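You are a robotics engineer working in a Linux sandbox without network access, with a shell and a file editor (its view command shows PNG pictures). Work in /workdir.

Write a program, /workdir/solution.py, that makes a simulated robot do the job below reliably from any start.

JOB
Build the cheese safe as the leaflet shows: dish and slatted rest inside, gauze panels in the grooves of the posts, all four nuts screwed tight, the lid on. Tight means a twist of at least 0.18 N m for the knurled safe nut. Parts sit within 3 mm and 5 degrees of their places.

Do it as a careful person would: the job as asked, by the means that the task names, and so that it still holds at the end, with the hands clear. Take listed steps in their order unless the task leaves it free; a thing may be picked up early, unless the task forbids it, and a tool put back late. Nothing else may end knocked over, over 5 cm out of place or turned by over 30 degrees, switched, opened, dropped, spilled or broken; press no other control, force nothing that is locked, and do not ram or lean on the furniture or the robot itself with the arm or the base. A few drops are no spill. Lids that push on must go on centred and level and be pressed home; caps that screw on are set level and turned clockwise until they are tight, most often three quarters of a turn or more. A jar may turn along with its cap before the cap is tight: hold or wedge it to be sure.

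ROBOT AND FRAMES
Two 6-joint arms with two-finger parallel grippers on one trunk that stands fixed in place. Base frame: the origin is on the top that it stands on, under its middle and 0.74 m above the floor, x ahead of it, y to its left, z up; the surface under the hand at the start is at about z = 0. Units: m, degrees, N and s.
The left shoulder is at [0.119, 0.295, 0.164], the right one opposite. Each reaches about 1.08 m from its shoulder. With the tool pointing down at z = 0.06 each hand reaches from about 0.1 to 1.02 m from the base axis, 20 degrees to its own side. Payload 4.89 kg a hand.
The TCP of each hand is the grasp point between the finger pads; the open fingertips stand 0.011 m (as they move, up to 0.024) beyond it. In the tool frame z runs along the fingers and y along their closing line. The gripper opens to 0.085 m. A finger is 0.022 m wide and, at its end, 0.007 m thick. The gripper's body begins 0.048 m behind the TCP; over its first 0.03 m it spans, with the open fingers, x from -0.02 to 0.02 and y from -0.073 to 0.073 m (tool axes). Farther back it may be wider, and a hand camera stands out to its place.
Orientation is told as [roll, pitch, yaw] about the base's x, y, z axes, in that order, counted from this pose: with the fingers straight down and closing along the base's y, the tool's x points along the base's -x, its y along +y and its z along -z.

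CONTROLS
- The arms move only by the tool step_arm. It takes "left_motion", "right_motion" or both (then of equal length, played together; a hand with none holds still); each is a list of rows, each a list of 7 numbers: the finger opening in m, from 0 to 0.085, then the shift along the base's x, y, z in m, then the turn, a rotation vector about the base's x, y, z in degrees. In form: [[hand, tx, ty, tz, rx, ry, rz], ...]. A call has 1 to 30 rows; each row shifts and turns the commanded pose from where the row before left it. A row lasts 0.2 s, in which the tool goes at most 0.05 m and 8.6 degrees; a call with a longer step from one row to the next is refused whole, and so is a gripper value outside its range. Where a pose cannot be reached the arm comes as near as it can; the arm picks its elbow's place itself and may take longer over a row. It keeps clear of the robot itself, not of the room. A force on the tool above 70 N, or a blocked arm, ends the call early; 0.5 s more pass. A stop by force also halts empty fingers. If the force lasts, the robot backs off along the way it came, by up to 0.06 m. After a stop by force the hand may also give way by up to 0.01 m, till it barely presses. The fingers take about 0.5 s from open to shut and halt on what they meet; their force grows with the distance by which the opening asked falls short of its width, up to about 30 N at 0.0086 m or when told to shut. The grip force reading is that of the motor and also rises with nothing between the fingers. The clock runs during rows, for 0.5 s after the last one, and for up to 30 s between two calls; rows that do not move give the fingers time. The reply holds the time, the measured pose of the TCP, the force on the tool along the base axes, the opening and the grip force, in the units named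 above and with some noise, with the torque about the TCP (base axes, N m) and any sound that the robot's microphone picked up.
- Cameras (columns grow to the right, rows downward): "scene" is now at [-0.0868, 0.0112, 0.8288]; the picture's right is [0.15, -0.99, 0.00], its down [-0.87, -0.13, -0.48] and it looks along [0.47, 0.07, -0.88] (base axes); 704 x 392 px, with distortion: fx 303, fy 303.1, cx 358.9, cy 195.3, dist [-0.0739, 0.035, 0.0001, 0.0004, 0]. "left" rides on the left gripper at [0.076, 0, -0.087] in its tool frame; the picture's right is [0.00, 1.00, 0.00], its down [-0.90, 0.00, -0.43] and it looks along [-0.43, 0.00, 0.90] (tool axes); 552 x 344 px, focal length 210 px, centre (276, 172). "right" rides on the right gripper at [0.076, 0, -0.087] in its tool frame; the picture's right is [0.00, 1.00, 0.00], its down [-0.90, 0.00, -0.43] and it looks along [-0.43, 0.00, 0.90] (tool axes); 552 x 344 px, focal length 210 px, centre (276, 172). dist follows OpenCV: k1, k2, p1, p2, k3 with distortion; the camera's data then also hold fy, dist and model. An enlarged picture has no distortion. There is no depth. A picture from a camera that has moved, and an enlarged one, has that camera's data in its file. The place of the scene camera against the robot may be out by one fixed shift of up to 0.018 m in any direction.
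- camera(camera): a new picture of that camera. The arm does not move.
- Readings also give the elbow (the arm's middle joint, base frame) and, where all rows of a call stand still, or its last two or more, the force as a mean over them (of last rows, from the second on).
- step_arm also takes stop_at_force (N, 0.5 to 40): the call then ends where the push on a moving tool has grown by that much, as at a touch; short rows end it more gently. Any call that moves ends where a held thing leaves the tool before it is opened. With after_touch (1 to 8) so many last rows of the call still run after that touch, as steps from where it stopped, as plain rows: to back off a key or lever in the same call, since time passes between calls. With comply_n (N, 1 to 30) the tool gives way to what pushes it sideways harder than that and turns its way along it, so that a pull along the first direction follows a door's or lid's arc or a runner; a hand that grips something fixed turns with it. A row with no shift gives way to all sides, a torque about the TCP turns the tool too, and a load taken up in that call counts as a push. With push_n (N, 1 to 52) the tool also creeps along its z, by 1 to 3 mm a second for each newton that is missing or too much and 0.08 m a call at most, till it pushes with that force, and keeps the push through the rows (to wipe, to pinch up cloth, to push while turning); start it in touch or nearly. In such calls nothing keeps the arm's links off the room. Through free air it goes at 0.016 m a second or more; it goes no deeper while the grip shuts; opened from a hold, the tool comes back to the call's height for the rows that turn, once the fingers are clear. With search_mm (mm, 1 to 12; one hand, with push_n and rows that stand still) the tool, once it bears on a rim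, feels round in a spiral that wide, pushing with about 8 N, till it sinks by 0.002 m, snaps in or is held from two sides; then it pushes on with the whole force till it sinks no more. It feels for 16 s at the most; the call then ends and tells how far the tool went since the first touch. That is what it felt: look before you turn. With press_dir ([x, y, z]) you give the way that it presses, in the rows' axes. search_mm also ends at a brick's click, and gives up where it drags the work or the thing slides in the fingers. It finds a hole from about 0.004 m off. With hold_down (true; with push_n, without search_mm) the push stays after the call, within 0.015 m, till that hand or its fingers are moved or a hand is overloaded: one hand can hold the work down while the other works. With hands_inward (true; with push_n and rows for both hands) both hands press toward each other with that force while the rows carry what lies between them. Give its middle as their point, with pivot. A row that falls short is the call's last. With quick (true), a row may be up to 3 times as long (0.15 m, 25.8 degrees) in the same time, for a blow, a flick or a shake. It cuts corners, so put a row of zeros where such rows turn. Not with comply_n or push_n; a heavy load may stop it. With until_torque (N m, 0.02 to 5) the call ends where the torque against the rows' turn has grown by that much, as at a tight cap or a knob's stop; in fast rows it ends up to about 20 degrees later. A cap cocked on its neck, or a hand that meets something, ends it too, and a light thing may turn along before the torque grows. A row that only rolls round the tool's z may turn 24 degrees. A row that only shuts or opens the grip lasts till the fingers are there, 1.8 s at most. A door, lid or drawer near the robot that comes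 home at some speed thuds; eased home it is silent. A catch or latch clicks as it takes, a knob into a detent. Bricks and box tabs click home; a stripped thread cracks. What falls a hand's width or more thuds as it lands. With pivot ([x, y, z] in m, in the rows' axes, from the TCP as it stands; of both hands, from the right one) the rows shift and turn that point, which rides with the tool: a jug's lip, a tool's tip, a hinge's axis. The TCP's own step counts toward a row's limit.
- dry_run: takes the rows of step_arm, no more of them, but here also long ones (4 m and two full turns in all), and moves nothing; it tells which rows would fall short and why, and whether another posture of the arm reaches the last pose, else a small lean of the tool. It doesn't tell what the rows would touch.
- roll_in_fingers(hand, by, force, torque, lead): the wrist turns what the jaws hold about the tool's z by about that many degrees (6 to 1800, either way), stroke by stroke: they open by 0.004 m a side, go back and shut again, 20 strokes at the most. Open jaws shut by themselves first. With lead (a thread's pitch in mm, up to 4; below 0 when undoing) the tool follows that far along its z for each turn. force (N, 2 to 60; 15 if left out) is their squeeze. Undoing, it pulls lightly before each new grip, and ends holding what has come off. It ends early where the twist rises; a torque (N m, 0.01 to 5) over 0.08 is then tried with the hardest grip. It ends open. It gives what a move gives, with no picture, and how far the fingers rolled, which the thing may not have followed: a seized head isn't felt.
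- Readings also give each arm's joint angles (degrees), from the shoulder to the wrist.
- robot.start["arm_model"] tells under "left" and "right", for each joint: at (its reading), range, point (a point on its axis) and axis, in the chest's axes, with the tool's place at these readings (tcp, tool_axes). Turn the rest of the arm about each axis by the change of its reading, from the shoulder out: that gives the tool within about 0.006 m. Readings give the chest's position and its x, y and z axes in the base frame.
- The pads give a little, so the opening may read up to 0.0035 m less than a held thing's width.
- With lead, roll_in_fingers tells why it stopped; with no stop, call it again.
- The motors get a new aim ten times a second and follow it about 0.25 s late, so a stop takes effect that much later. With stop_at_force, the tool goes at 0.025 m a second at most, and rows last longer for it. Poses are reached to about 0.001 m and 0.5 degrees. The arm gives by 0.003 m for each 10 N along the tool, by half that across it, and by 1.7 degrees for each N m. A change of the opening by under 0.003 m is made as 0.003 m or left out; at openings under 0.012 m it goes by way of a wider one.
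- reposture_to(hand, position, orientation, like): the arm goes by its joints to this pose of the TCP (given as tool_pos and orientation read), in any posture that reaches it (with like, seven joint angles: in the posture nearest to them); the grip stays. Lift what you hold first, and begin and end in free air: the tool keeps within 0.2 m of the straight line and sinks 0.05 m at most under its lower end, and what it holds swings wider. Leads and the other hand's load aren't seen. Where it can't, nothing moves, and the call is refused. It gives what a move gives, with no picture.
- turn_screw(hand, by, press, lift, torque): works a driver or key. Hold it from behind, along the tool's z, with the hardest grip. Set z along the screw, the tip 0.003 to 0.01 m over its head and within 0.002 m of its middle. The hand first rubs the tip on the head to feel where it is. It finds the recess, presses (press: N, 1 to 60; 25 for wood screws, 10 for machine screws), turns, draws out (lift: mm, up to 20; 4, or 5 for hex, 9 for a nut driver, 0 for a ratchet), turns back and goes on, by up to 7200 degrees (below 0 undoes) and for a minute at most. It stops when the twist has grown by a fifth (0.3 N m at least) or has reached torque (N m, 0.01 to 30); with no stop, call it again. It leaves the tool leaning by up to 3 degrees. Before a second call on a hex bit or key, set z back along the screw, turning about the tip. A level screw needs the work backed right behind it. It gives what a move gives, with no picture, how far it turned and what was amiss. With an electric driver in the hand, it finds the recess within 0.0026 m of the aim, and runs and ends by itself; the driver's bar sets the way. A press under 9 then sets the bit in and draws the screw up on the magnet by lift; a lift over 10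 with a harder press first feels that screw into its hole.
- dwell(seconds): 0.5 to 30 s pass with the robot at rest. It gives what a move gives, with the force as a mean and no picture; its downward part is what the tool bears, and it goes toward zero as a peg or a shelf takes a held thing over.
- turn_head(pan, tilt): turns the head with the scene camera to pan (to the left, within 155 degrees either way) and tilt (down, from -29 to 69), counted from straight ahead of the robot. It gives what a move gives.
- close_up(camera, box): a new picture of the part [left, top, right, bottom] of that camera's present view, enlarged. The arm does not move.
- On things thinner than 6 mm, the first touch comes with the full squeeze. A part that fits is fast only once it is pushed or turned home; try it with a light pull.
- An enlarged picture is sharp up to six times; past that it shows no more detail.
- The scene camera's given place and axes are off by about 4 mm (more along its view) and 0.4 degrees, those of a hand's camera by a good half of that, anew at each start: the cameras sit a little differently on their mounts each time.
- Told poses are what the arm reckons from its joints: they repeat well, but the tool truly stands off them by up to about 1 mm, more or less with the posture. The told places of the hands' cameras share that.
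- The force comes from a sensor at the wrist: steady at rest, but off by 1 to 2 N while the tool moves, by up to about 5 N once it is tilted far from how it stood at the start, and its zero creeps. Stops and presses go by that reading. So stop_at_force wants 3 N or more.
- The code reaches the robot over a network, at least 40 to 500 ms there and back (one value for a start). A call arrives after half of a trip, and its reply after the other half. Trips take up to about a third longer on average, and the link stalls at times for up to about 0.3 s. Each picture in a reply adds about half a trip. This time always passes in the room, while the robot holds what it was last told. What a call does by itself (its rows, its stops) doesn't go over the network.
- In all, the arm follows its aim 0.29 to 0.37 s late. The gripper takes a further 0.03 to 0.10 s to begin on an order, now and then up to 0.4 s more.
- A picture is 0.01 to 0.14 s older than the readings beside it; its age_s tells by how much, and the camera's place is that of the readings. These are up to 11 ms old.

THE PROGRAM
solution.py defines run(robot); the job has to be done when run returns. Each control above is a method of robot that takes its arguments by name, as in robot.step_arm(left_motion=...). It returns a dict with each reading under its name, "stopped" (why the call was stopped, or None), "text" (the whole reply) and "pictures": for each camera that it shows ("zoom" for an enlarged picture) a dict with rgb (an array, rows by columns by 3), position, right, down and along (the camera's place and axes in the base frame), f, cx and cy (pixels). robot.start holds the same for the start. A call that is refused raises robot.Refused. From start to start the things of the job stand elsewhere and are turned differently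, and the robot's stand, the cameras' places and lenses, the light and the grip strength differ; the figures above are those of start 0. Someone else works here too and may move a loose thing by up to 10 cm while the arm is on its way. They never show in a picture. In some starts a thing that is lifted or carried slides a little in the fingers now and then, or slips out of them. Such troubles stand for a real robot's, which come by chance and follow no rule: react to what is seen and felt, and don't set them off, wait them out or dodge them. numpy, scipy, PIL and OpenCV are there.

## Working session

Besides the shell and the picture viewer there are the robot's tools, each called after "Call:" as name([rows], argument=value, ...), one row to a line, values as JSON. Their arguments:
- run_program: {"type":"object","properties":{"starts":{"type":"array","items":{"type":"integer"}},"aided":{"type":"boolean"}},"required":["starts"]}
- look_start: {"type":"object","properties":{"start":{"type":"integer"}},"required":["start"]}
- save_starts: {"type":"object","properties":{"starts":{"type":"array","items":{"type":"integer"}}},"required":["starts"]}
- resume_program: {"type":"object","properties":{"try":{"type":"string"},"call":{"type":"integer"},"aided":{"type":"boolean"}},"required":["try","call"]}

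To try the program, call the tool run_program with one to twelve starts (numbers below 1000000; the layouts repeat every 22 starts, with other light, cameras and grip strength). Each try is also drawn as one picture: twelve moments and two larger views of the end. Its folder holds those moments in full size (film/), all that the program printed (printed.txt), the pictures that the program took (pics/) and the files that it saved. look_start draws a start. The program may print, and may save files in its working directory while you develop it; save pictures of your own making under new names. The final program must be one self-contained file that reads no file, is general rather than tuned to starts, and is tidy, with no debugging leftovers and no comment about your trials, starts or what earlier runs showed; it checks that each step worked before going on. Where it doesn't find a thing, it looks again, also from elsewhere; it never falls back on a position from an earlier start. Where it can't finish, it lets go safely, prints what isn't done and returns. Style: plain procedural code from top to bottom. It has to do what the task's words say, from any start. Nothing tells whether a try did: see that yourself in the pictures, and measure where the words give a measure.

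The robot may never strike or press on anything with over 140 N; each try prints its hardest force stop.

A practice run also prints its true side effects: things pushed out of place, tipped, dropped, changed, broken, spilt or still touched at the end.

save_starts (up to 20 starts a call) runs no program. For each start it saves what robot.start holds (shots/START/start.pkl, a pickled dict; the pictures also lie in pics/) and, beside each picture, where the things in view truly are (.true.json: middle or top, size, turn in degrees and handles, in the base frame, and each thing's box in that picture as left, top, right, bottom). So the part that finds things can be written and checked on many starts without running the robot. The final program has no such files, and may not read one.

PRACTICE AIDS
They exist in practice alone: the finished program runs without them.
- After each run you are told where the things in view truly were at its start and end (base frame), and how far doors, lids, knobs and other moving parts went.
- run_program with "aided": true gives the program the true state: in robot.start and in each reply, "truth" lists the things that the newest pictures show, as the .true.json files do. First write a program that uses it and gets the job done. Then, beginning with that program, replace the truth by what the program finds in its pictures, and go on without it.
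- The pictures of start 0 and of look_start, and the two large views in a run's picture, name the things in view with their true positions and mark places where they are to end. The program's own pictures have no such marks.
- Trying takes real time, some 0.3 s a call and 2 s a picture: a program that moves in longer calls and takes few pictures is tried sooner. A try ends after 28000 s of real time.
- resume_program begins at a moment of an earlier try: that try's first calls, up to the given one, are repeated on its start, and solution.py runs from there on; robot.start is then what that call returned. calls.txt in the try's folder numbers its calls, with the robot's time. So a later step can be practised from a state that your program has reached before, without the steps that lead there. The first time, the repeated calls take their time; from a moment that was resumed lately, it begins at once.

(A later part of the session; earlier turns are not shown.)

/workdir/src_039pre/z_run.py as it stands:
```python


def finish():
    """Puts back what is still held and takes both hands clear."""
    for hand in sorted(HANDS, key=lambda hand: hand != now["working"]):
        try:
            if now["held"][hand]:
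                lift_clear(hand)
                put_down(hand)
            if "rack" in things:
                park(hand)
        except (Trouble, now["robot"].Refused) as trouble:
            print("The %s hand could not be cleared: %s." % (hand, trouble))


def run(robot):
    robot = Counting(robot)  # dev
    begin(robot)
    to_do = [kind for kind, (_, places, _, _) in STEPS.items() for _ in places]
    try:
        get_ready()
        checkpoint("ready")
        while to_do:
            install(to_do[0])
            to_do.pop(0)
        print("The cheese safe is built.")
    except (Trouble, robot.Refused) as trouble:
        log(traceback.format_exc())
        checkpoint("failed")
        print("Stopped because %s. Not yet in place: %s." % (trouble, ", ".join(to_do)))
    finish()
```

```bash
cd /workdir && cp -r src src_039hook && cp src_039pre/f_hand.py src_039pre/g_steps.py src/ && ./build.sh src/z_run.py && timeout 500 python3 t36.py runs/038_start254 runs/038_start263 && cp -r src src_040
```

```text
 131.3 plan rest cost 0.35 [0.0 0.0 57.3 | 0.0 0.0 180.0]
 140.6 at grasp rest [0.0 0.0 0.0 | 0.0 0.0 -0.0] tool [543.4 373.5 65.5 | -0.1 0.2 -73.6] F [0.3, 0.1, -0.1] T [0.0, 0.02, -0.01] w 0.0260 g 31
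 141.5 closed tool [543.4 373.5 65.5 | -0.1 0.2 -73.6] F [0.3, 0.1, -0.1] T [0.0, 0.02, -0.01] w 0.0180 g 31
 150.8 lined up [-0.0 0.0 19.0 | -0.0 0.0 0.0] safe [411.0 -0.4 1.1 | 0.0 0.0 89.7]
 155.0 entry 5 radius 0.0018 True [0.0 -0.0 -2.0 | -0.0 0.0 0.0] tool [411.1 -0.4 71.4 | -0.0 -0.0 -90.3] F [0.3, 0.1, -0.1] T [0.0, 0.02, -0.01] w 0.0180 g 31
 157.1 seated [0.0 -0.0 -6.0 | -0.0 0.0 0.0] tool [411.1 -0.4 67.4 | -0.0 -0.0 -90.3] F [0.3, 0.1, -0.1] T [0.0, 0.02, -0.01] w 0.0180 g 31
 161.0 plan post 4 cost 0.32 [0.0 0.0 116.0 | 0.0 0.0 -90.0]
 170.9 at grasp post 4 [0.0 0.0 0.0 | 0.0 0.0 -0.0] tool [175.3 236.0 125.8 | 0.3 0.2 0.0] F [0.3, 0.1, -0.1] T [0.0, 0.02, -0.01] w 0.0400 g 31
 171.8 closed tool [175.3 236.0 125.8 | 0.3 0.2 0.0] F [0.3, 0.1, -0.1] T [0.0, 0.02, -0.01] w 0.0240 g 31
 179.3 lined up [-0.1 0.1 158.0 | 0.0 0.0 -0.0] safe [411.0 -0.4 1.1 | 0.0 0.0 89.7]
 183.5 entry 144 radius 0.0018 True [-0.1 0.1 137.0 | 0.0 0.0 -0.0] tool [472.7 -95.6 269.1 | -0.0 0.0 -0.3] F [0.3, 0.1, -0.1] T [0.0, 0.02, -0.01] w 0.0240 g 31
 187.7 entry 121 radius 0.0018 True [-0.1 0.1 114.0 | 0.0 0.0 -0.0] tool [472.7 -95.6 246.1 | -0.0 0.0 -0.3] F [0.3, 0.1, -0.1] T [0.0, 0.02, -0.01] w 0.0240 g 31
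 195.7 entry 5 radius 0.0018 True [0.0 -0.0 -2.0 | 0.0 0.0 -0.0] tool [472.7 -95.6 130.1 | -0.0 0.0 -0.3] F [0.3, 0.1, -0.1] T [0.0, 0.02, -0.01] w 0.0240 g 31
 197.8 seated [0.0 -0.0 -6.0 | 0.0 0.0 -0.0] tool [472.7 -95.6 126.1 | -0.0 0.0 -0.3] F [0.3, 0.1, -0.1] T [0.0, 0.02, -0.01] w 0.0240 g 31
 201.7 plan post 5 cost 0.92 [-0.0 -4.2 117.5 | 0.0 15.0 -90.0]
 211.0 at grasp post 5 [0.0 0.0 0.0 | 0.0 0.0 -0.0] tool [179.4 302.0 127.7 | 0.3 15.2 0.1] F [0.3, 0.1, -0.1] T [0.0, 0.02, -0.01] w 0.0400 g 31
 211.9 closed tool [179.4 302.0 127.7 | 0.3 15.2 0.1] F [0.3, 0.1, -0.1] T [0.0, 0.02, -0.01] w 0.0240 g 31
 127.0 plan dish cost 0.54 [0.0 0.0 30.6 | 0.0 0.0 -60.0]
 220.2 lined up [-0.1 -0.1 158.0 | 0.0 0.0 -0.0] safe [411.0 -0.4 1.1 | 0.0 0.0 89.7]
 224.4 entry 144 radius 0.0018 True [-0.1 -0.1 137.0 | 0.0 0.0 -0.0] tool [348.7 -99.2 270.7 | -0.0 15.0 -90.3] F [0.3, 0.1, -0.1] T [0.0, 0.02, -0.01] w 0.0240 g 31
 228.6 entry 121 radius 0.0018 True [-0.1 -0.1 114.0 | 0.0 0.0 -0.0] tool [348.7 -99.2 247.7 | -0.0 15.0 -90.3] F [0.3, 0.1, -0.1] T [0.0, 0.02, -0.01] w 0.0240 g 31
 236.6 entry 5 radius 0.0018 True [0.0 0.0 -2.0 | 0.0 0.0 -0.0] tool [348.7 -99.2 131.7 | -0.0 15.0 -90.3] F [0.3, 0.1, -0.1] T [0.0, 0.02, -0.01] w 0.0240 g 31
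 238.7 seated [0.0 0.0 -6.0 | 0.0 0.0 -0.0] tool [348.7 -99.2 127.7 | -0.0 15.0 -90.3] F [0.3, 0.1, -0.1] T [0.0, 0.02, -0.01] w 0.0240 g 31
 242.6 plan post 6 cost 1.76 [-8.3 0.0 117.6 | 0.0 28.0 180.0]
 135.9 at grasp dish [0.0 0.0 0.0 | -0.0 0.0 -0.0] tool [597.0 365.5 38.2 | 2.0 -0.1 -59.7] F [0.2, 0.6, -1.3] T [-0.09, 0.04, 0.0] w 0.0580 g 22
 136.8 closed tool [597.0 365.5 38.2 | 2.0 -0.1 -59.7] F [0.2, 0.6, -1.3] T [-0.09, 0.04, 0.0] w 0.0420 g 22
 251.5 at grasp post 6 [0.0 0.0 0.0 | -0.0 0.0 0.0] tool [175.2 359.6 128.1 | -0.3 28.3 -90.1] F [0.3, 0.1, -0.1] T [0.0, 0.02, -0.01] w 0.0400 g 31
 252.4 closed tool [175.2 359.6 128.1 | -0.3 28.3 -90.1] F [0.3, 0.1, -0.1] T [0.0, 0.02, -0.01] w 0.0240 g 31
 145.9 lined up [-0.0 0.1 19.0 | -0.0 0.0 0.0] safe [409.0 101.4 0.2 | 0.1 -0.1 89.8]
 150.1 entry 5 radius 0.0018 True [0.0 -0.0 -2.0 | -0.0 0.0 0.0] tool [409.1 101.3 43.8 | 0.1 0.2 -30.2] F [0.2, 0.6, -1.3] T [-0.09, 0.04, 0.0] w 0.0420 g 22
 152.2 seated [0.0 -0.0 -6.0 | -0.0 0.0 0.0] tool [409.1 101.3 39.8 | 0.1 0.2 -30.2] F [0.2, 0.6, -1.3] T [-0.09, 0.04, 0.0] w 0.0420 g 22
 156.1 plan rest cost 0.33 [0.0 0.0 57.3 | 0.0 0.0 0.0]
 260.7 lined up [0.1 0.1 158.0 | 0.0 0.0 0.0] safe [411.0 -0.4 1.1 | 0.0 0.0 89.7]
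 264.9 entry 144 radius 0.0018 True [0.1 0.1 137.0 | 0.0 0.0 0.0] tool [481.9 94.3 270.7 | -0.0 28.0 -0.3] F [0.3, 0.1, -0.1] T [0.0, 0.02, -0.01] w 0.0240 g 31
 269.1 entry 121 radius 0.0018 True [0.1 0.1 114.0 | 0.0 0.0 0.0] tool [481.9 94.3 247.7 | -0.0 28.0 -0.3] F [0.3, 0.1, -0.1] T [0.0, 0.02, -0.01] w 0.0240 g 31
 277.1 entry 5 radius 0.0018 True [-0.0 -0.0 -2.0 | 0.0 0.0 0.0] tool [481.9 94.3 131.7 | -0.0 28.0 -0.3] F [0.3, 0.1, -0.1] T [0.0, 0.02, -0.01] w 0.0240 g 31
 279.2 seated [-0.0 -0.0 -6.0 | 0.0 0.0 0.0] tool [481.9 94.3 127.7 | -0.0 28.0 -0.3] F [0.3, 0.1, -0.1] T [0.0, 0.02, -0.01] w 0.0240 g 31
 283.1 plan post 7 cost 2.19 [-0.0 -12.1 116.4 | 0.0 -40.0 90.0]
 166.8 at grasp rest [0.0 0.0 0.0 | 0.0 0.0 0.0] tool [552.1 484.1 64.6 | 0.1 -0.4 88.0] F [0.2, 0.6, -1.3] T [-0.09, 0.04, 0.0] w 0.0260 g 22
 167.7 closed tool [552.1 484.1 64.6 | 0.1 -0.4 88.0] F [0.2, 0.6, -1.3] T [-0.09, 0.04, 0.0] w 0.0180 g 22
 295.7 at grasp post 7 [0.0 0.0 0.0 | 0.0 0.0 0.0] tool [187.3 434.0 127.2 | -0.4 -40.2 -179.7] F [0.3, 0.1, -0.1] T [0.0, 0.02, -0.01] w 0.0400 g 31
 296.6 closed tool [187.3 434.0 127.2 | -0.4 -40.2 -179.7] F [0.3, 0.1, -0.1] T [0.0, 0.02, -0.01] w 0.0240 g 31
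 180.3 lined up [-0.0 -0.0 19.0 | -0.0 0.0 0.0] safe [409.0 101.4 0.2 | 0.1 -0.1 89.8]
 184.5 entry 5 radius 0.0018 True [0.0 0.0 -2.0 | -0.0 0.0 0.0] tool [409.1 101.2 70.5 | -0.1 0.1 -90.2] F [0.2, 0.6, -1.3] T [-0.09, 0.04, 0.0] w 0.0180 g 22
 186.4 seated [0.0 0.0 -6.0 | -0.0 0.0 0.0] tool [409.1 101.2 66.5 | -0.1 0.1 -90.2] F [0.2, 0.6, -1.3] T [-0.09, 0.04, 0.0] w 0.0180 g 22
 306.9 lined up [0.1 -0.1 158.0 | -0.0 0.0 0.0] safe [411.0 -0.4 1.1 | 0.0 0.0 89.7]
 311.1 entry 144 radius 0.0018 True [0.1 -0.1 137.0 | -0.0 0.0 0.0] tool [337.5 95.0 269.5 | -0.0 -40.0 -0.2] F [0.3, 0.1, -0.1] T [0.0, 0.02, -0.01] w 0.0240 g 31
 315.3 entry 121 radius 0.0018 True [0.1 -0.1 114.0 | -0.0 0.0 0.0] tool [337.5 95.0 246.5 | -0.0 -40.0 -0.2] F [0.3, 0.1, -0.1] T [0.0, 0.02, -0.01] w 0.0240 g 31
 323.3 entry 5 radius 0.0018 True [-0.0 0.0 -2.0 | -0.0 0.0 0.0] tool [337.5 95.0 130.5 | -0.0 -40.0 -0.2] F [0.3, 0.1, -0.1] T [0.0, 0.02, -0.01] w 0.0240 g 31
 325.4 seated [-0.0 0.0 -6.0 | -0.0 0.0 0.0] tool [337.5 95.0 126.5 | -0.0 -40.0 -0.2] F [0.3, 0.1, -0.1] T [0.0, 0.02, -0.01] w 0.0240 g 31
 190.3 plan post 4 cost 0.61 [0.0 0.0 116.0 | 0.0 0.0 90.0]
 329.3 plan long 1 cost 0.95 [-4.5 0.0 117.8 | 0.0 -15.0 0.0]
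 338.6 at grasp long 1 [0.0 0.0 0.0 | -0.0 0.0 0.0] tool [390.3 330.6 127.3 | 0.2 -15.3 90.0] F [0.3, 0.1, -0.1] T [0.0, 0.02, -0.01] w 0.0220 g 31
 339.5 closed tool [390.3 330.6 127.3 | 0.2 -15.3 90.0] F [0.3, 0.1, -0.1] T [0.0, 0.02, -0.01] w 0.0060 g 31
 205.1 at grasp post 4 [0.0 0.0 0.0 | -0.0 0.0 0.0] tool [223.0 337.1 124.1 | -0.1 -0.3 179.8] F [0.2, 0.6, -1.3] T [-0.09, 0.04, 0.0] w 0.0400 g 22
 206.0 closed tool [223.0 337.1 124.1 | -0.1 -0.3 179.8] F [0.2, 0.6, -1.3] T [-0.09, 0.04, 0.0] w 0.0240 g 22
 215.7 lined up [-0.4 -0.3 158.0 | -0.0 0.0 -0.0] safe [409.0 101.4 0.2 | 0.1 -0.1 89.8]
 219.9 entry 144 radius 0.0018 True [-0.3 -0.3 137.0 | -0.0 0.0 -0.0] tool [347.6 196.3 268.5 | 0.1 0.1 -0.2] F [0.2, 0.6, -1.3] T [-0.09, 0.04, 0.0] w 0.0240 g 22
 224.1 entry 121 radius 0.0018 True [-0.3 -0.2 114.0 | -0.0 0.0 -0.0] tool [347.6 196.3 245.5 | 0.1 0.1 -0.2] F [0.2, 0.6, -1.3] T [-0.09, 0.04, 0.0] w 0.0240 g 22
 232.1 entry 5 radius 0.0018 True [0.0 0.0 -2.0 | -0.0 0.0 -0.0] tool [347.6 196.3 129.5 | 0.1 0.1 -0.2] F [0.2, 0.6, -1.3] T [-0.09, 0.04, 0.0] w 0.0240 g 22
 234.2 seated [0.0 0.0 -6.0 | -0.0 0.0 -0.0] tool [347.6 196.3 125.5 | 0.1 0.1 -0.2] F [0.2, 0.6, -1.3] T [-0.09, 0.04, 0.0] w 0.0240 g 22
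 351.5 lined up [0.1 -0.1 124.0 | -0.0 0.0 -0.0] safe [411.0 -0.4 1.1 | 0.0 0.0 89.7]
 365.6 swung True [0.0 0.0 102.0 | 0.0 0.0 0.0] tool [349.2 4.5 242.0 | -0.0 -15.0 -90.3] F [0.3, 0.1, -0.1] T [0.0, 0.02, -0.01] w 0.0060 g 31
 368.1 in grooves True [0.0 -0.1 90.0 | 0.0 0.0 0.0] tool [349.1 4.4 230.0 | -0.0 -15.0 -90.3] F [0.3, 0.1, -0.1] T [0.0, 0.02, -0.01] w 0.0060 g 31
 376.5 seated [-0.0 0.0 -6.0 | 0.0 0.0 0.0] tool [349.1 4.4 134.0 | -0.0 -15.0 -90.3] F [0.3, 0.1, -0.1] T [0.0, 0.02, -0.01] w 0.0060 g 31
 380.4 plan long 0 cost 0.97 [-4.5 0.0 117.8 | 0.0 -15.0 0.0]
 238.1 plan post 5 cost 0.96 [-0.0 -4.2 117.5 | 0.0 15.0 -90.0]
 246.2 at grasp post 5 [0.0 0.0 0.0 | 0.0 0.0 -0.0] tool [227.5 403.0 125.7 | 0.1 15.3 -0.2] F [0.2, 0.6, -1.3] T [-0.09, 0.04, 0.0] w 0.0400 g 22
 247.1 closed tool [227.5 403.0 125.7 | 0.1 15.3 -0.2] F [0.2, 0.6, -1.3] T [-0.09, 0.04, 0.0] w 0.0240 g 22
 390.7 at grasp long 0 [0.0 0.0 0.0 | -0.0 0.0 -0.0] tool [325.3 330.5 127.6 | 0.2 -15.3 90.0] F [0.3, 0.1, -0.1] T [0.0, 0.02, -0.01] w 0.0220 g 31
 391.6 closed tool [325.3 330.5 127.6 | 0.2 -15.3 90.0] F [0.3, 0.1, -0.1] T [0.0, 0.02, -0.01] w 0.0060 g 31
 255.2 lined up [0.4 0.3 158.0 | 0.0 0.0 -0.0] safe [409.0 101.4 0.2 | 0.1 -0.1 89.8]
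 259.4 entry 144 radius 0.0018 True [0.3 0.3 137.0 | 0.0 0.0 -0.0] tool [475.0 5.8 269.3 | 0.1 15.1 -0.2] F [0.2, 0.6, -1.3] T [-0.09, 0.04, 0.0] w 0.0240 g 22
 263.6 entry 121 radius 0.0018 True [0.3 0.2 114.0 | 0.0 0.0 -0.0] tool [475.0 5.8 246.3 | 0.1 15.1 -0.2] F [0.2, 0.6, -1.3] T [-0.09, 0.04, 0.0] w 0.0240 g 22
 271.6 entry 5 radius 0.0018 True [-0.0 -0.0 -2.0 | 0.0 0.0 -0.0] tool [475.0 5.8 130.3 | 0.1 15.1 -0.2] F [0.2, 0.6, -1.3] T [-0.09, 0.04, 0.0] w 0.0240 g 22
 273.7 seated [-0.0 -0.0 -6.0 | 0.0 0.0 -0.0] tool [475.0 5.8 126.3 | 0.1 15.1 -0.2] F [0.2, 0.6, -1.3] T [-0.09, 0.04, 0.0] w 0.0240 g 22
 277.6 plan post 6 cost 1.51 [-8.3 0.0 117.6 | 0.0 -28.0 0.0]
 403.6 lined up [0.1 -0.1 124.0 | -0.0 0.0 0.0] safe [411.0 -0.4 1.1 | 0.0 0.0 89.7]
 417.7 swung True [-0.0 -0.0 102.0 | -0.0 0.0 0.0] tool [473.2 3.9 241.9 | -0.0 -15.0 -90.3] F [0.3, 0.1, -0.1] T [0.0, 0.02, -0.01] w 0.0060 g 31
 420.2 in grooves True [0.0 -0.1 90.0 | -0.0 0.0 0.0] tool [473.1 3.9 229.9 | -0.0 -15.0 -90.3] F [0.3, 0.1, -0.1] T [0.0, 0.02, -0.01] w 0.0060 g 31
 428.6 seated [-0.0 0.0 -6.0 | -0.0 0.0 0.0] tool [473.1 3.9 133.9 | -0.0 -15.0 -90.3] F [0.3, 0.1, -0.1] T [0.0, 0.02, -0.01] w 0.0060 g 31
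 287.3 at grasp post 6 [0.0 0.0 0.0 | 0.0 0.0 0.0] tool [223.6 460.7 125.9 | 0.3 -28.1 89.6] F [0.2, 0.6, -1.3] T [-0.09, 0.04, 0.0] w 0.0400 g 22
 288.2 closed tool [223.6 460.7 125.9 | 0.3 -28.1 89.6] F [0.2, 0.6, -1.3] T [-0.09, 0.04, 0.0] w 0.0240 g 22
 432.5 plan short 2 cost 0.28 [0.0 0.0 116.4 | 0.0 0.0 180.0]
 296.5 lined up [-0.3 0.4 158.0 | 0.0 0.0 0.0] safe [409.0 101.4 0.2 | 0.1 -0.1 89.8]
 300.7 entry 144 radius 0.0018 True [-0.3 0.3 137.0 | 0.0 0.0 -0.0] tool [338.6 6.4 269.8 | 0.2 -27.9 -0.3] F [0.2, 0.6, -1.3] T [-0.09, 0.04, 0.0] w 0.0240 g 22
 304.9 entry 121 radius 0.0018 True [-0.2 0.3 114.0 | 0.0 0.0 0.0] tool [338.6 6.4 246.8 | 0.2 -27.9 -0.3] F [0.2, 0.6, -1.3] T [-0.09, 0.04, 0.0] w 0.0240 g 22
 312.9 entry 5 radius 0.0018 True [0.0 -0.0 -2.0 | 0.0 0.0 0.0] tool [338.6 6.4 130.8 | 0.2 -27.9 -0.3] F [0.2, 0.6, -1.3] T [-0.09, 0.04, 0.0] w 0.0240 g 22
 314.8 seated [0.0 -0.0 -6.0 | 0.0 0.0 0.0] tool [338.6 6.4 126.8 | 0.2 -27.9 -0.3] F [0.2, 0.6, -1.3] T [-0.09, 0.04, 0.0] w 0.0240 g 22
 440.8 at grasp short 2 [0.0 0.0 0.0 | 0.0 0.0 0.0] tool [255.3 266.0 126.1 | -0.2 0.3 -90.0] F [0.3, 0.1, -0.1] T [0.0, 0.02, -0.01] w 0.0220 g 31
 441.7 closed tool [255.3 266.0 126.1 | -0.2 0.3 -90.0] F [0.3, 0.1, -0.1] T [0.0, 0.02, -0.01] w 0.0060 g 31
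 318.7 plan post 7 cost 1.68 [-0.0 -8.3 117.6 | 0.0 28.0 -90.0]
 450.4 lined up [0.1 0.1 124.0 | 0.0 -0.0 -0.0] safe [411.0 -0.4 1.1 | 0.0 0.0 89.7]
 464.5 swung True [0.0 0.0 102.0 | 0.0 -0.0 -0.0] tool [411.6 94.7 240.4 | -0.0 0.0 -0.3] F [0.3, 0.1, -0.1] T [0.0, 0.02, -0.01] w 0.0060 g 31
 467.0 in grooves True [0.1 0.0 90.0 | 0.0 -0.0 -0.0] tool [411.6 94.6 228.4 | -0.0 0.0 -0.3] F [0.3, 0.1, -0.1] T [0.0, 0.02, -0.01] w 0.0060 g 31
 475.6 seated [-0.0 -0.0 -6.0 | -0.0 -0.0 -0.0] tool [411.6 94.6 132.4 | -0.0 0.0 -0.3] F [0.3, 0.1, -0.1] T [0.0, 0.02, -0.01] w 0.0060 g 31
 479.5 plan short 3 cost 0.88 [-4.5 0.0 117.8 | 0.0 -15.0 0.0]
 328.4 at grasp post 7 [0.0 0.0 0.0 | -0.0 0.0 0.0] tool [232.2 535.0 125.9 | 0.1 28.3 -0.2] F [0.2, 0.6, -1.3] T [-0.09, 0.04, 0.0] w 0.0400 g 22
 329.3 closed tool [232.2 535.0 125.9 | 0.1 28.3 -0.2] F [0.2, 0.6, -1.3] T [-0.09, 0.04, 0.0] w 0.0240 g 22
 487.8 at grasp short 3 [0.0 0.0 0.0 | -0.0 0.0 -0.0] tool [255.2 399.5 128.2 | 0.2 -15.3 90.0] F [0.3, 0.1, -0.1] T [0.0, 0.02, -0.01] w 0.0220 g 31
 488.7 closed tool [255.2 399.5 128.2 | 0.2 -15.3 90.0] F [0.3, 0.1, -0.1] T [0.0, 0.02, -0.01] w 0.0060 g 31
 337.4 lined up [0.3 -0.4 158.0 | 0.0 0.0 -0.0] safe [409.0 101.4 0.2 | 0.1 -0.1 89.8]
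 341.6 entry 144 radius 0.0018 True [0.3 -0.3 137.0 | 0.0 0.0 -0.0] tool [471.7 204.2 270.0 | 0.1 27.9 89.8] F [0.2, 0.6, -1.3] T [-0.09, 0.04, 0.0] w 0.0240 g 22
 345.8 entry 121 radius 0.0018 True [0.2 -0.3 114.0 | 0.0 0.0 -0.0] tool [471.7 204.2 247.0 | 0.1 27.9 89.8] F [0.2, 0.6, -1.3] T [-0.09, 0.04, 0.0] w 0.0240 g 22
 353.8 entry 5 radius 0.0018 True [-0.0 0.0 -2.0 | 0.0 0.0 -0.0] tool [471.7 204.2 131.0 | 0.1 27.9 89.8] F [0.2, 0.6, -1.3] T [-0.09, 0.04, 0.0] w 0.0240 g 22
 355.9 seated [-0.0 0.0 -6.0 | 0.0 0.0 -0.0] tool [471.7 204.2 127.0 | 0.1 27.9 89.8] F [0.2, 0.6, -1.3] T [-0.09, 0.04, 0.0] w 0.0240 g 22
 359.8 plan long 1 cost 0.93 [-4.5 0.0 117.8 | 0.0 -15.0 0.0]
 367.7 at grasp long 1 [0.0 0.0 0.0 | 0.0 0.0 -0.0] tool [438.4 430.6 125.1 | 0.3 -15.1 89.7] F [0.2, 0.6, -1.3] T [-0.09, 0.04, 0.0] w 0.0220 g 22
 368.6 closed tool [438.4 430.6 125.1 | 0.3 -15.1 89.7] F [0.2, 0.6, -1.3] T [-0.09, 0.04, 0.0] w 0.0060 g 22
 498.2 lined up [-0.1 -0.1 124.0 | 0.0 0.0 0.0] safe [411.0 -0.4 1.1 | 0.0 0.0 89.7]
 512.3 swung True [-0.0 0.0 102.0 | -0.0 0.0 0.0] tool [406.2 -95.3 242.0 | -0.0 -15.0 -0.3] F [0.3, 0.1, -0.1] T [0.0, 0.02, -0.01] w 0.0060 g 31
 514.8 in grooves True [-0.1 -0.0 90.0 | 0.0 0.0 0.0] tool [406.2 -95.3 230.0 | -0.0 -15.0 -0.3] F [0.3, 0.1, -0.1] T [0.0, 0.02, -0.01] w 0.0060 g 31
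 523.2 seated [0.0 0.0 -6.0 | 0.0 0.0 0.0] tool [406.2 -95.3 134.0 | -0.0 -15.0 -0.3] F [0.3, 0.1, -0.1] T [0.0, 0.02, -0.01] w 0.0060 g 31
 380.8 lined up [-0.3 -0.3 124.0 | -0.0 0.0 0.0] safe [409.0 101.4 0.2 | 0.1 -0.1 89.8]
 394.9 swung True [-0.0 0.0 102.0 | -0.0 0.0 0.0] tool [347.5 105.6 241.2 | -0.1 -14.9 -90.2] F [0.2, 0.6, -1.3] T [-0.09, 0.04, 0.0] w 0.0060 g 22
 397.4 in grooves True [-0.2 -0.2 90.0 | -0.0 0.0 0.0] tool [347.3 105.8 229.2 | -0.1 -14.9 -90.2] F [0.2, 0.6, -1.3] T [-0.09, 0.04, 0.0] w 0.0060 g 22
 406.0 seated [0.0 0.0 -6.0 | -0.0 0.0 0.0] tool [347.3 105.8 133.2 | -0.1 -14.9 -90.2] F [0.2, 0.6, -1.3] T [-0.09, 0.04, 0.0] w 0.0060 g 22
 409.9 plan long 0 cost 0.94 [-4.5 0.0 117.8 | 0.0 -15.0 0.0]
 530.8 plan frame cost 1.88 [5.1 62.5 24.9 | 0.0 15.0 0.0]
 420.2 at grasp long 0 [0.0 0.0 0.0 | 0.0 0.0 0.0] tool [373.4 430.9 125.4 | 0.3 -15.1 89.7] F [0.2, 0.6, -1.3] T [-0.09, 0.04, 0.0] w 0.0220 g 22
 421.1 closed tool [373.4 430.9 125.4 | 0.3 -15.1 89.7] F [0.2, 0.6, -1.3] T [-0.09, 0.04, 0.0] w 0.0060 g 22
 540.5 at grasp frame [0.0 0.0 0.0 | -0.0 0.0 0.0] tool [272.1 -329.3 43.7 | 0.0 14.7 90.0] F [-2.1, 0.8, 0.4] T [-0.15, -0.19, -0.18] w 0.0430 g 0
 541.4 closed tool [272.1 -329.3 43.7 | 0.0 14.7 90.0] F [-2.1, 0.8, 0.4] T [-0.15, -0.19, -0.18] w 0.0350 g 0
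 549.3 lined up [-0.0 0.0 42.0 | 0.0 0.0 0.0] safe [411.0 -0.4 1.1 | 0.0 0.0 89.7]
 553.5 entry 28 radius 0.0018 True [-0.0 0.0 21.0 | -0.0 0.0 0.0] tool [348.7 5.0 178.1 | 0.0 15.0 89.7] F [-2.1, 0.8, 0.4] T [-0.15, -0.19, -0.18] w 0.0350 g 0
 557.7 entry 4 radius 0.0018 True [0.0 -0.0 -2.0 | -0.0 0.0 0.0] tool [348.7 5.0 155.1 | 0.0 15.0 89.7] F [-2.1, 0.8, 0.4] T [-0.15, -0.19, -0.18] w 0.0350 g 0
 559.8 seated [0.0 -0.0 -6.0 | 0.0 0.0 0.0] tool [348.7 5.0 151.1 | 0.0 15.0 89.7] F [-2.1, 0.8, 0.4] T [-0.15, -0.19, -0.18] w 0.0350 g 0
 433.1 lined up [-0.3 -0.3 124.0 | -0.0 0.0 0.0] safe [409.0 101.4 0.2 | 0.1 -0.1 89.8]
 447.2 swung True [-0.0 0.0 102.0 | -0.0 0.0 -0.0] tool [471.5 105.1 240.9 | -0.1 -14.9 -90.2] F [0.2, 0.6, -1.3] T [-0.09, 0.04, 0.0] w 0.0060 g 22
 449.7 in grooves True [-0.2 -0.2 90.0 | 0.0 0.0 -0.0] tool [471.3 105.4 228.9 | -0.1 -14.9 -90.2] F [0.2, 0.6, -1.3] T [-0.09, 0.04, 0.0] w 0.0060 g 22
 458.3 seated [0.0 0.0 -6.0 | 0.0 0.0 -0.0] tool [471.3 105.4 132.9 | -0.1 -14.9 -90.2] F [0.2, 0.6, -1.3] T [-0.09, 0.04, 0.0] w 0.0060 g 22
 462.2 plan short 2 cost 0.22 [0.0 0.0 116.4 | 0.0 0.0 0.0]
 474.6 at grasp short 2 [0.0 0.0 0.0 | 0.0 0.0 -0.0] tool [303.2 366.7 124.2 | 0.3 -0.1 89.8] F [0.2, 0.6, -1.3] T [-0.09, 0.04, 0.0] w 0.0220 g 22
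 475.5 closed tool [303.2 366.7 124.2 | 0.3 -0.1 89.8] F [0.2, 0.6, -1.3] T [-0.09, 0.04, 0.0] w 0.0060 g 22
 483.8 lined up [-0.3 0.3 124.0 | -0.0 0.0 0.0] safe [409.0 101.4 0.2 | 0.1 -0.1 89.8]
 497.9 swung True [0.0 0.0 102.0 | -0.0 0.0 -0.0] tool [409.9 195.8 239.8 | 0.1 0.1 -0.2] F [0.2, 0.6, -1.3] T [-0.09, 0.04, 0.0] w 0.0060 g 22
 500.4 in grooves True [-0.2 0.2 90.0 | -0.0 0.0 0.0] tool [409.7 196.1 227.8 | 0.1 0.1 -0.2] F [0.2, 0.6, -1.3] T [-0.09, 0.04, 0.0] w 0.0060 g 22
 509.0 seated [0.0 -0.0 -6.0 | -0.0 0.0 0.0] tool [409.7 196.1 131.8 | 0.1 0.1 -0.2] F [0.2, 0.6, -1.3] T [-0.09, 0.04, 0.0] w 0.0060 g 22
 512.9 plan short 3 cost 0.78 [4.5 0.0 117.8 | 0.0 15.0 0.0]
 521.2 at grasp short 3 [0.0 0.0 0.0 | -0.0 0.0 -0.0] tool [303.8 509.2 125.8 | 0.3 14.9 89.8] F [0.2, 0.6, -1.3] T [-0.09, 0.04, 0.0] w 0.0220 g 22
 522.1 closed tool [303.8 509.2 125.8 | 0.3 14.9 89.8] F [0.2, 0.6, -1.3] T [-0.09, 0.04, 0.0] w 0.0060 g 22
 563.7 plan nut 2 cost 5.04 [13.6 5.0 32.4 | -0.0 40.0 20.0]
 531.6 lined up [-0.3 0.3 124.0 | 0.0 0.0 -0.0] safe [409.0 101.4 0.2 | 0.1 -0.1 89.8]
 545.7 swung True [0.0 0.0 102.0 | -0.0 0.0 -0.0] tool [413.6 5.8 240.8 | 0.1 15.1 -0.2] F [0.2, 0.6, -1.3] T [-0.09, 0.04, 0.0] w 0.0060 g 22
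 548.2 in grooves True [-0.2 0.2 90.0 | -0.0 0.0 0.0] tool [413.4 6.1 228.8 | 0.1 15.1 -0.2] F [0.2, 0.6, -1.3] T [-0.09, 0.04, 0.0] w 0.0060 g 22
 556.8 seated [0.0 -0.0 -6.0 | 0.0 0.0 -0.0] tool [413.4 6.1 132.8 | 0.1 15.1 -0.2] F [0.2, 0.6, -1.3] T [-0.09, 0.04, 0.0] w 0.0060 g 22
 564.0 plan frame cost 1.25 [0.0 62.5 23.5 | 0.0 0.0 0.0]
 574.0 at grasp nut 2 [0.0 0.0 0.0 | 0.0 0.0 -0.0] tool [186.4 -463.9 32.4 | 0.0 40.0 20.0] F [-2.1, 0.8, 0.4] T [-0.15, -0.19, -0.18] w 0.0380 g 0
 574.9 closed tool [186.4 -463.9 32.4 | 0.0 40.0 20.0] F [-2.1, 0.8, 0.4] T [-0.15, -0.19, -0.18] w 0.0265 g 0
 573.5 at grasp frame [0.0 0.0 0.0 | -0.0 0.0 0.0] tool [321.1 -234.4 42.8 | 0.1 -0.3 89.9] F [0.3, 3.9, -3.2] T [-0.03, 0.22, 0.33] w 0.0430 g 0
 574.4 closed tool [321.1 -234.4 42.8 | 0.1 -0.3 89.9] F [0.3, 3.9, -3.2] T [-0.03, 0.22, 0.33] w 0.0350 g 0
 582.2 lined up [-0.0 -0.0 24.7 | -0.0 0.0 0.0] safe [411.0 -0.4 1.1 | 0.0 0.0 89.7]
 586.4 entry 11 radius 0.0018 True [-0.0 -0.0 3.7 | -0.0 0.0 0.0] tool [361.3 -87.9 185.6 | -0.0 40.0 29.7] F [-2.1, 0.8, 0.4] T [-0.15, -0.19, -0.18] w 0.0265 g 0
 589.5 seated [0.0 0.0 -6.0 | -0.0 0.0 0.0] tool [361.3 -87.9 175.9 | -0.0 40.0 29.7] F [-2.1, 0.8, 0.4] T [-0.15, -0.19, -0.18] w 0.0265 g 0
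 601.9 at nut [0.0 0.0 0.0 | 0.0 0.0 0.0] tool [348.7 -95.1 175.0 | 0.0 -0.0 -174.3] F [-2.1, 0.8, 0.4] T [-0.15, -0.19, -0.18] w 0.0360 g 0
 582.1 lined up [0.1 0.1 42.0 | 0.0 0.0 -0.0] safe [409.0 101.4 0.2 | 0.1 -0.1 89.8]
 586.3 entry 28 radius 0.0018 True [0.1 0.0 21.0 | 0.0 0.0 -0.0] tool [346.8 101.3 175.9 | 0.1 -0.1 89.8] F [0.3, 3.9, -3.2] T [-0.03, 0.22, 0.33] w 0.0350 g 0
 590.5 entry 4 radius 0.0018 True [-0.0 -0.0 -2.0 | 0.0 0.0 -0.0] tool [346.8 101.3 152.9 | 0.1 -0.1 89.8] F [0.3, 3.9, -3.2] T [-0.03, 0.22, 0.33] w 0.0350 g 0
 592.6 seated [-0.0 -0.0 -6.0 | 0.0 0.0 -0.0] tool [346.8 101.3 148.9 | 0.1 -0.1 89.8] F [0.3, 3.9, -3.2] T [-0.03, 0.22, 0.33] w 0.0350 g 0
 604.3 plan nut 1 cost 2.88 [4.1 -3.4 33.2 | 0.0 28.0 -40.0]
 617.3 at grasp nut 1 [0.0 0.0 0.0 | 0.0 0.0 0.0] tool [219.0 -456.3 33.2 | -0.0 28.0 -40.0] F [-2.1, 0.8, 0.4] T [-0.15, -0.19, -0.18] w 0.0380 g 0
 618.2 closed tool [219.0 -456.3 33.2 | -0.0 28.0 -40.0] F [-2.1, 0.8, 0.4] T [-0.15, -0.19, -0.18] w 0.0265 g 0
 596.5 plan nut 0 cost 2.68 [5.7 -2.1 33.1 | -0.0 15.0 -20.0]
 626.5 lined up [-0.0 0.0 24.7 | 0.0 0.0 0.0] safe [411.0 -0.4 1.1 | 0.0 0.0 89.7]
 630.7 entry 11 radius 0.0018 True [-0.0 0.0 3.7 | 0.0 0.0 0.0] tool [477.3 -93.0 186.3 | -0.0 28.0 29.7] F [-2.1, 0.8, 0.4] T [-0.15, -0.19, -0.18] w 0.0265 g 0
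 633.8 seated [0.0 -0.0 -6.0 | 0.0 0.0 0.0] tool [477.3 -93.0 176.6 | -0.0 28.0 29.7] F [-2.1, 0.8, 0.4] T [-0.15, -0.19, -0.18] w 0.0265 g 0
 646.0 at nut [0.0 0.0 0.0 | -0.0 0.0 0.0] tool [472.7 -95.6 174.9 | 0.0 -0.0 177.7] F [-2.1, 0.8, 0.4] T [-0.15, -0.19, -0.18] w 0.0360 g 0
 607.0 at grasp nut 0 [0.0 0.0 0.0 | 0.0 0.0 0.0] tool [273.6 -355.0 33.1 | -0.0 15.0 -20.0] F [0.3, 3.9, -3.2] T [-0.03, 0.22, 0.33] w 0.0380 g 0
 607.9 closed tool [273.6 -355.0 33.1 | -0.0 15.0 -20.0] F [0.3, 3.9, -3.2] T [-0.03, 0.22, 0.33] w 0.0265 g 0
 615.2 lined up [0.0 0.1 24.7 | 0.0 0.0 -0.0] safe [409.0 101.4 0.2 | 0.1 -0.1 89.8]
 619.4 entry 11 radius 0.0018 True [0.0 0.0 3.7 | 0.0 0.0 -0.0] tool [476.2 8.7 184.9 | 0.2 15.0 29.8] F [0.3, 3.9, -3.2] T [-0.03, 0.22, 0.33] w 0.0265 g 0
 622.5 seated [-0.0 -0.0 -6.0 | 0.0 0.0 -0.0] tool [476.2 8.7 175.2 | 0.2 15.0 29.8] F [0.3, 3.9, -3.2] T [-0.03, 0.22, 0.33] w 0.0265 g 0
 634.9 at nut [0.0 0.0 0.0 | 0.0 0.0 -0.0] tool [471.0 5.8 173.7 | -0.2 -0.1 -170.2] F [0.3, 3.9, -3.2] T [-0.03, 0.22, 0.33] w 0.0360 g 0
 648.4 plan nut 0 cost 2.89 [5.0 -1.8 33.2 | 0.0 28.0 -20.0]
 661.6 at grasp nut 0 [0.0 0.0 0.0 | 0.0 0.0 -0.0] tool [221.1 -402.5 33.2 | 0.0 28.0 -20.0] F [-2.1, 0.8, 0.4] T [-0.15, -0.19, -0.18] w 0.0380 g 0
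 662.5 closed tool [221.1 -402.5 33.2 | 0.0 28.0 -20.0] F [-2.1, 0.8, 0.4] T [-0.15, -0.19, -0.18] w 0.0265 g 0
 637.3 plan nut 1 cost 2.75 [5.7 2.1 33.1 | 0.0 15.0 20.0]
 671.2 lined up [-0.0 0.0 24.7 | 0.0 0.0 -0.0] safe [411.0 -0.4 1.1 | 0.0 0.0 89.7]
 675.4 entry 11 radius 0.0018 True [-0.0 0.0 3.7 | 0.0 0.0 -0.0] tool [478.2 97.0 186.2 | -0.0 28.0 29.7] F [-2.1, 0.8, 0.4] T [-0.15, -0.19, -0.18] w 0.0265 g 0
 678.5 seated [0.0 -0.0 -6.0 | 0.0 0.0 -0.0] tool [478.2 97.0 176.5 | -0.0 28.0 29.7] F [-2.1, 0.8, 0.4] T [-0.15, -0.19, -0.18] w 0.0265 g 0
 691.1 at nut [0.0 0.0 0.0 | -0.0 0.0 -0.0] tool [473.6 94.4 174.8 | 0.0 -0.0 -166.3] F [-2.1, 0.8, 0.4] T [-0.15, -0.19, -0.18] w 0.0360 g 0
 693.5 plan lid cost 0.91 [4.1 0.0 51.4 | 0.0 15.0 0.0]
 703.4 at grasp lid [0.0 0.0 0.0 | 0.0 0.0 -0.0] tool [192.1 -277.7 61.9 | 0.6 14.7 90.1] F [-2.1, 0.8, 0.4] T [-0.15, -0.19, -0.18] w 0.0440 g 0
 704.3 closed tool [192.1 -277.7 61.9 | 0.6 14.7 90.1] F [-2.1, 0.8, 0.4] T [-0.15, -0.19, -0.18] w 0.0260 g 0
 712.6 lined up [-0.0 0.0 22.0 | -0.0 0.0 0.0] safe [411.0 -0.4 1.1 | 0.0 0.0 89.7]
 716.8 entry 8 radius 0.0018 True [-0.0 0.0 1.0 | -0.0 0.0 0.0] tool [411.2 3.8 188.5 | 0.0 15.0 89.7] F [-2.1, 0.8, 0.4] T [-0.15, -0.19, -0.18] w 0.0260 g 0
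 719.5 seated [0.0 -0.0 -6.0 | -0.0 0.0 0.0] tool [411.2 3.8 181.5 | 0.0 15.0 89.7] F [-2.1, 0.8, 0.4] T [-0.15, -0.19, -0.18] w 0.0260 g 0
 649.7 at grasp nut 1 [0.0 0.0 0.0 | 0.0 0.0 0.0] tool [227.1 -343.5 33.1 | 0.0 15.0 20.0] F [0.3, 3.9, -3.2] T [-0.03, 0.22, 0.33] w 0.0380 g 0
 650.6 closed tool [227.1 -343.5 33.1 | 0.0 15.0 20.0] F [0.3, 3.9, -3.2] T [-0.03, 0.22, 0.33] w 0.0265 g 0
 659.1 lined up [-0.0 0.1 24.7 | 0.0 0.0 0.0] safe [409.0 101.4 0.2 | 0.1 -0.1 89.8]
 663.3 entry 11 radius 0.0018 True [-0.0 0.0 3.7 | -0.0 0.0 0.0] tool [351.7 200.8 185.6 | 0.2 15.0 49.8] F [0.3, 3.9, -3.2] T [-0.03, 0.22, 0.33] w 0.0265 g 0
 666.4 seated [0.0 -0.0 -6.0 | -0.0 0.0 0.0] tool [351.7 200.8 175.9 | 0.2 15.0 49.8] F [0.3, 3.9, -3.2] T [-0.03, 0.22, 0.33] w 0.0265 g 0
 678.8 at nut [0.0 0.0 0.0 | -0.0 0.0 0.0] tool [347.7 196.2 174.4 | -0.2 -0.0 -150.2] F [0.3, 3.9, -3.2] T [-0.03, 0.22, 0.33] w 0.0360 g 0
 681.2 plan nut 2 cost 2.69 [6.0 0.0 33.1 | 0.0 15.0 0.0]
 694.6 at grasp nut 2 [0.0 0.0 0.0 | 0.0 0.0 0.0] tool [274.2 -300.3 33.1 | 0.0 15.0 0.0] F [0.3, 3.9, -3.2] T [-0.03, 0.22, 0.33] w 0.0380 g 0
 695.5 closed tool [274.2 -300.3 33.1 | 0.0 15.0 0.0] F [0.3, 3.9, -3.2] T [-0.03, 0.22, 0.33] w 0.0265 g 0
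 704.8 lined up [0.0 0.1 24.7 | 0.0 0.0 -0.0] safe [409.0 101.4 0.2 | 0.1 -0.1 89.8]
 709.0 entry 11 radius 0.0018 True [0.0 0.0 3.7 | -0.0 0.0 -0.0] tool [475.7 200.4 185.4 | 0.2 15.0 49.8] F [0.3, 3.9, -3.2] T [-0.03, 0.22, 0.33] w 0.0265 g 0
 712.1 seated [-0.0 -0.0 -6.0 | 0.0 0.0 -0.0] tool [475.7 200.4 175.7 | 0.2 15.0 49.8] F [0.3, 3.9, -3.2] T [-0.03, 0.22, 0.33] w 0.0265 g 0
 724.3 at nut [0.0 0.0 0.0 | -0.0 0.0 -0.0] tool [471.7 195.8 174.1 | -0.2 -0.1 -158.2] F [0.3, 3.9, -3.2] T [-0.03, 0.22, 0.33] w 0.0360 g 0
 726.7 plan nut 3 cost 1.12 [2.4 4.1 28.2 | -0.0 15.0 60.0]
 737.8 at grasp nut 3 [0.0 0.0 0.0 | -0.0 0.0 0.0] tool [117.2 -248.0 28.2 | 0.0 15.0 60.0] F [0.3, 3.9, -3.2] T [-0.03, 0.22, 0.33] w 0.0380 g 0
 738.7 closed tool [117.2 -248.0 28.2 | 0.0 15.0 60.0] F [0.3, 3.9, -3.2] T [-0.03, 0.22, 0.33] w 0.0265 g 0
 745.6 lined up [-0.1 0.0 24.7 | -0.0 0.0 -0.0] safe [409.0 101.4 0.2 | 0.1 -0.1 89.8]
 749.8 entry 11 radius 0.0018 True [-0.0 0.0 3.7 | -0.0 0.0 -0.0] tool [350.1 9.9 180.4 | 0.2 15.0 49.8] F [0.3, 3.9, -3.2] T [-0.03, 0.22, 0.33] w 0.0265 g 0
 752.9 seated [0.0 -0.0 -6.0 | 0.0 0.0 0.0] tool [350.1 9.9 170.7 | 0.2 15.0 49.8] F [0.3, 3.9, -3.2] T [-0.03, 0.22, 0.33] w 0.0265 g 0
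 765.1 at nut [0.0 0.0 0.0 | 0.0 0.0 -0.0] tool [347.0 6.2 173.9 | -0.2 -0.1 -162.2] F [0.3, 3.9, -3.2] T [-0.03, 0.22, 0.33] w 0.0360 g 0
 767.5 plan lid cost 0.18 [0.0 0.0 49.8 | 0.0 0.0 -90.0]
 780.5 at grasp lid [0.0 0.0 0.0 | 0.0 0.0 0.0] tool [240.3 -181.4 61.8 | 0.2 -0.1 -0.2] F [0.3, 3.9, -3.2] T [-0.03, 0.22, 0.33] w 0.0440 g 0
 781.4 closed tool [240.3 -181.4 61.8 | 0.2 -0.1 -0.2] F [0.3, 3.9, -3.2] T [-0.03, 0.22, 0.33] w 0.0260 g 0
 789.5 lined up [0.1 0.0 22.0 | 0.0 0.0 0.0] safe [409.0 101.4 0.2 | 0.1 -0.1 89.8]
 793.7 entry 8 radius 0.0018 True [0.0 0.0 1.0 | 0.0 0.0 0.0] tool [409.4 101.0 186.1 | 0.1 0.1 -0.2] F [0.3, 3.9, -3.2] T [-0.03, 0.22, 0.33] w 0.0260 g 0
 796.4 seated [-0.0 -0.0 -6.0 | 0.0 0.0 0.0] tool [409.4 101.0 179.1 | 0.1 0.1 -0.2] F [0.3, 3.9, -3.2] T [-0.03, 0.22, 0.33] w 0.0260 g 0
038_start254 d: r: p: p: p: p: l: l: s: s: f: n: n: n: n: l: cpu 41
038_start263 dish:none r: p: p: p: p: l: l: s: s: f: n: n: n: nut:none l: cpu 29
```

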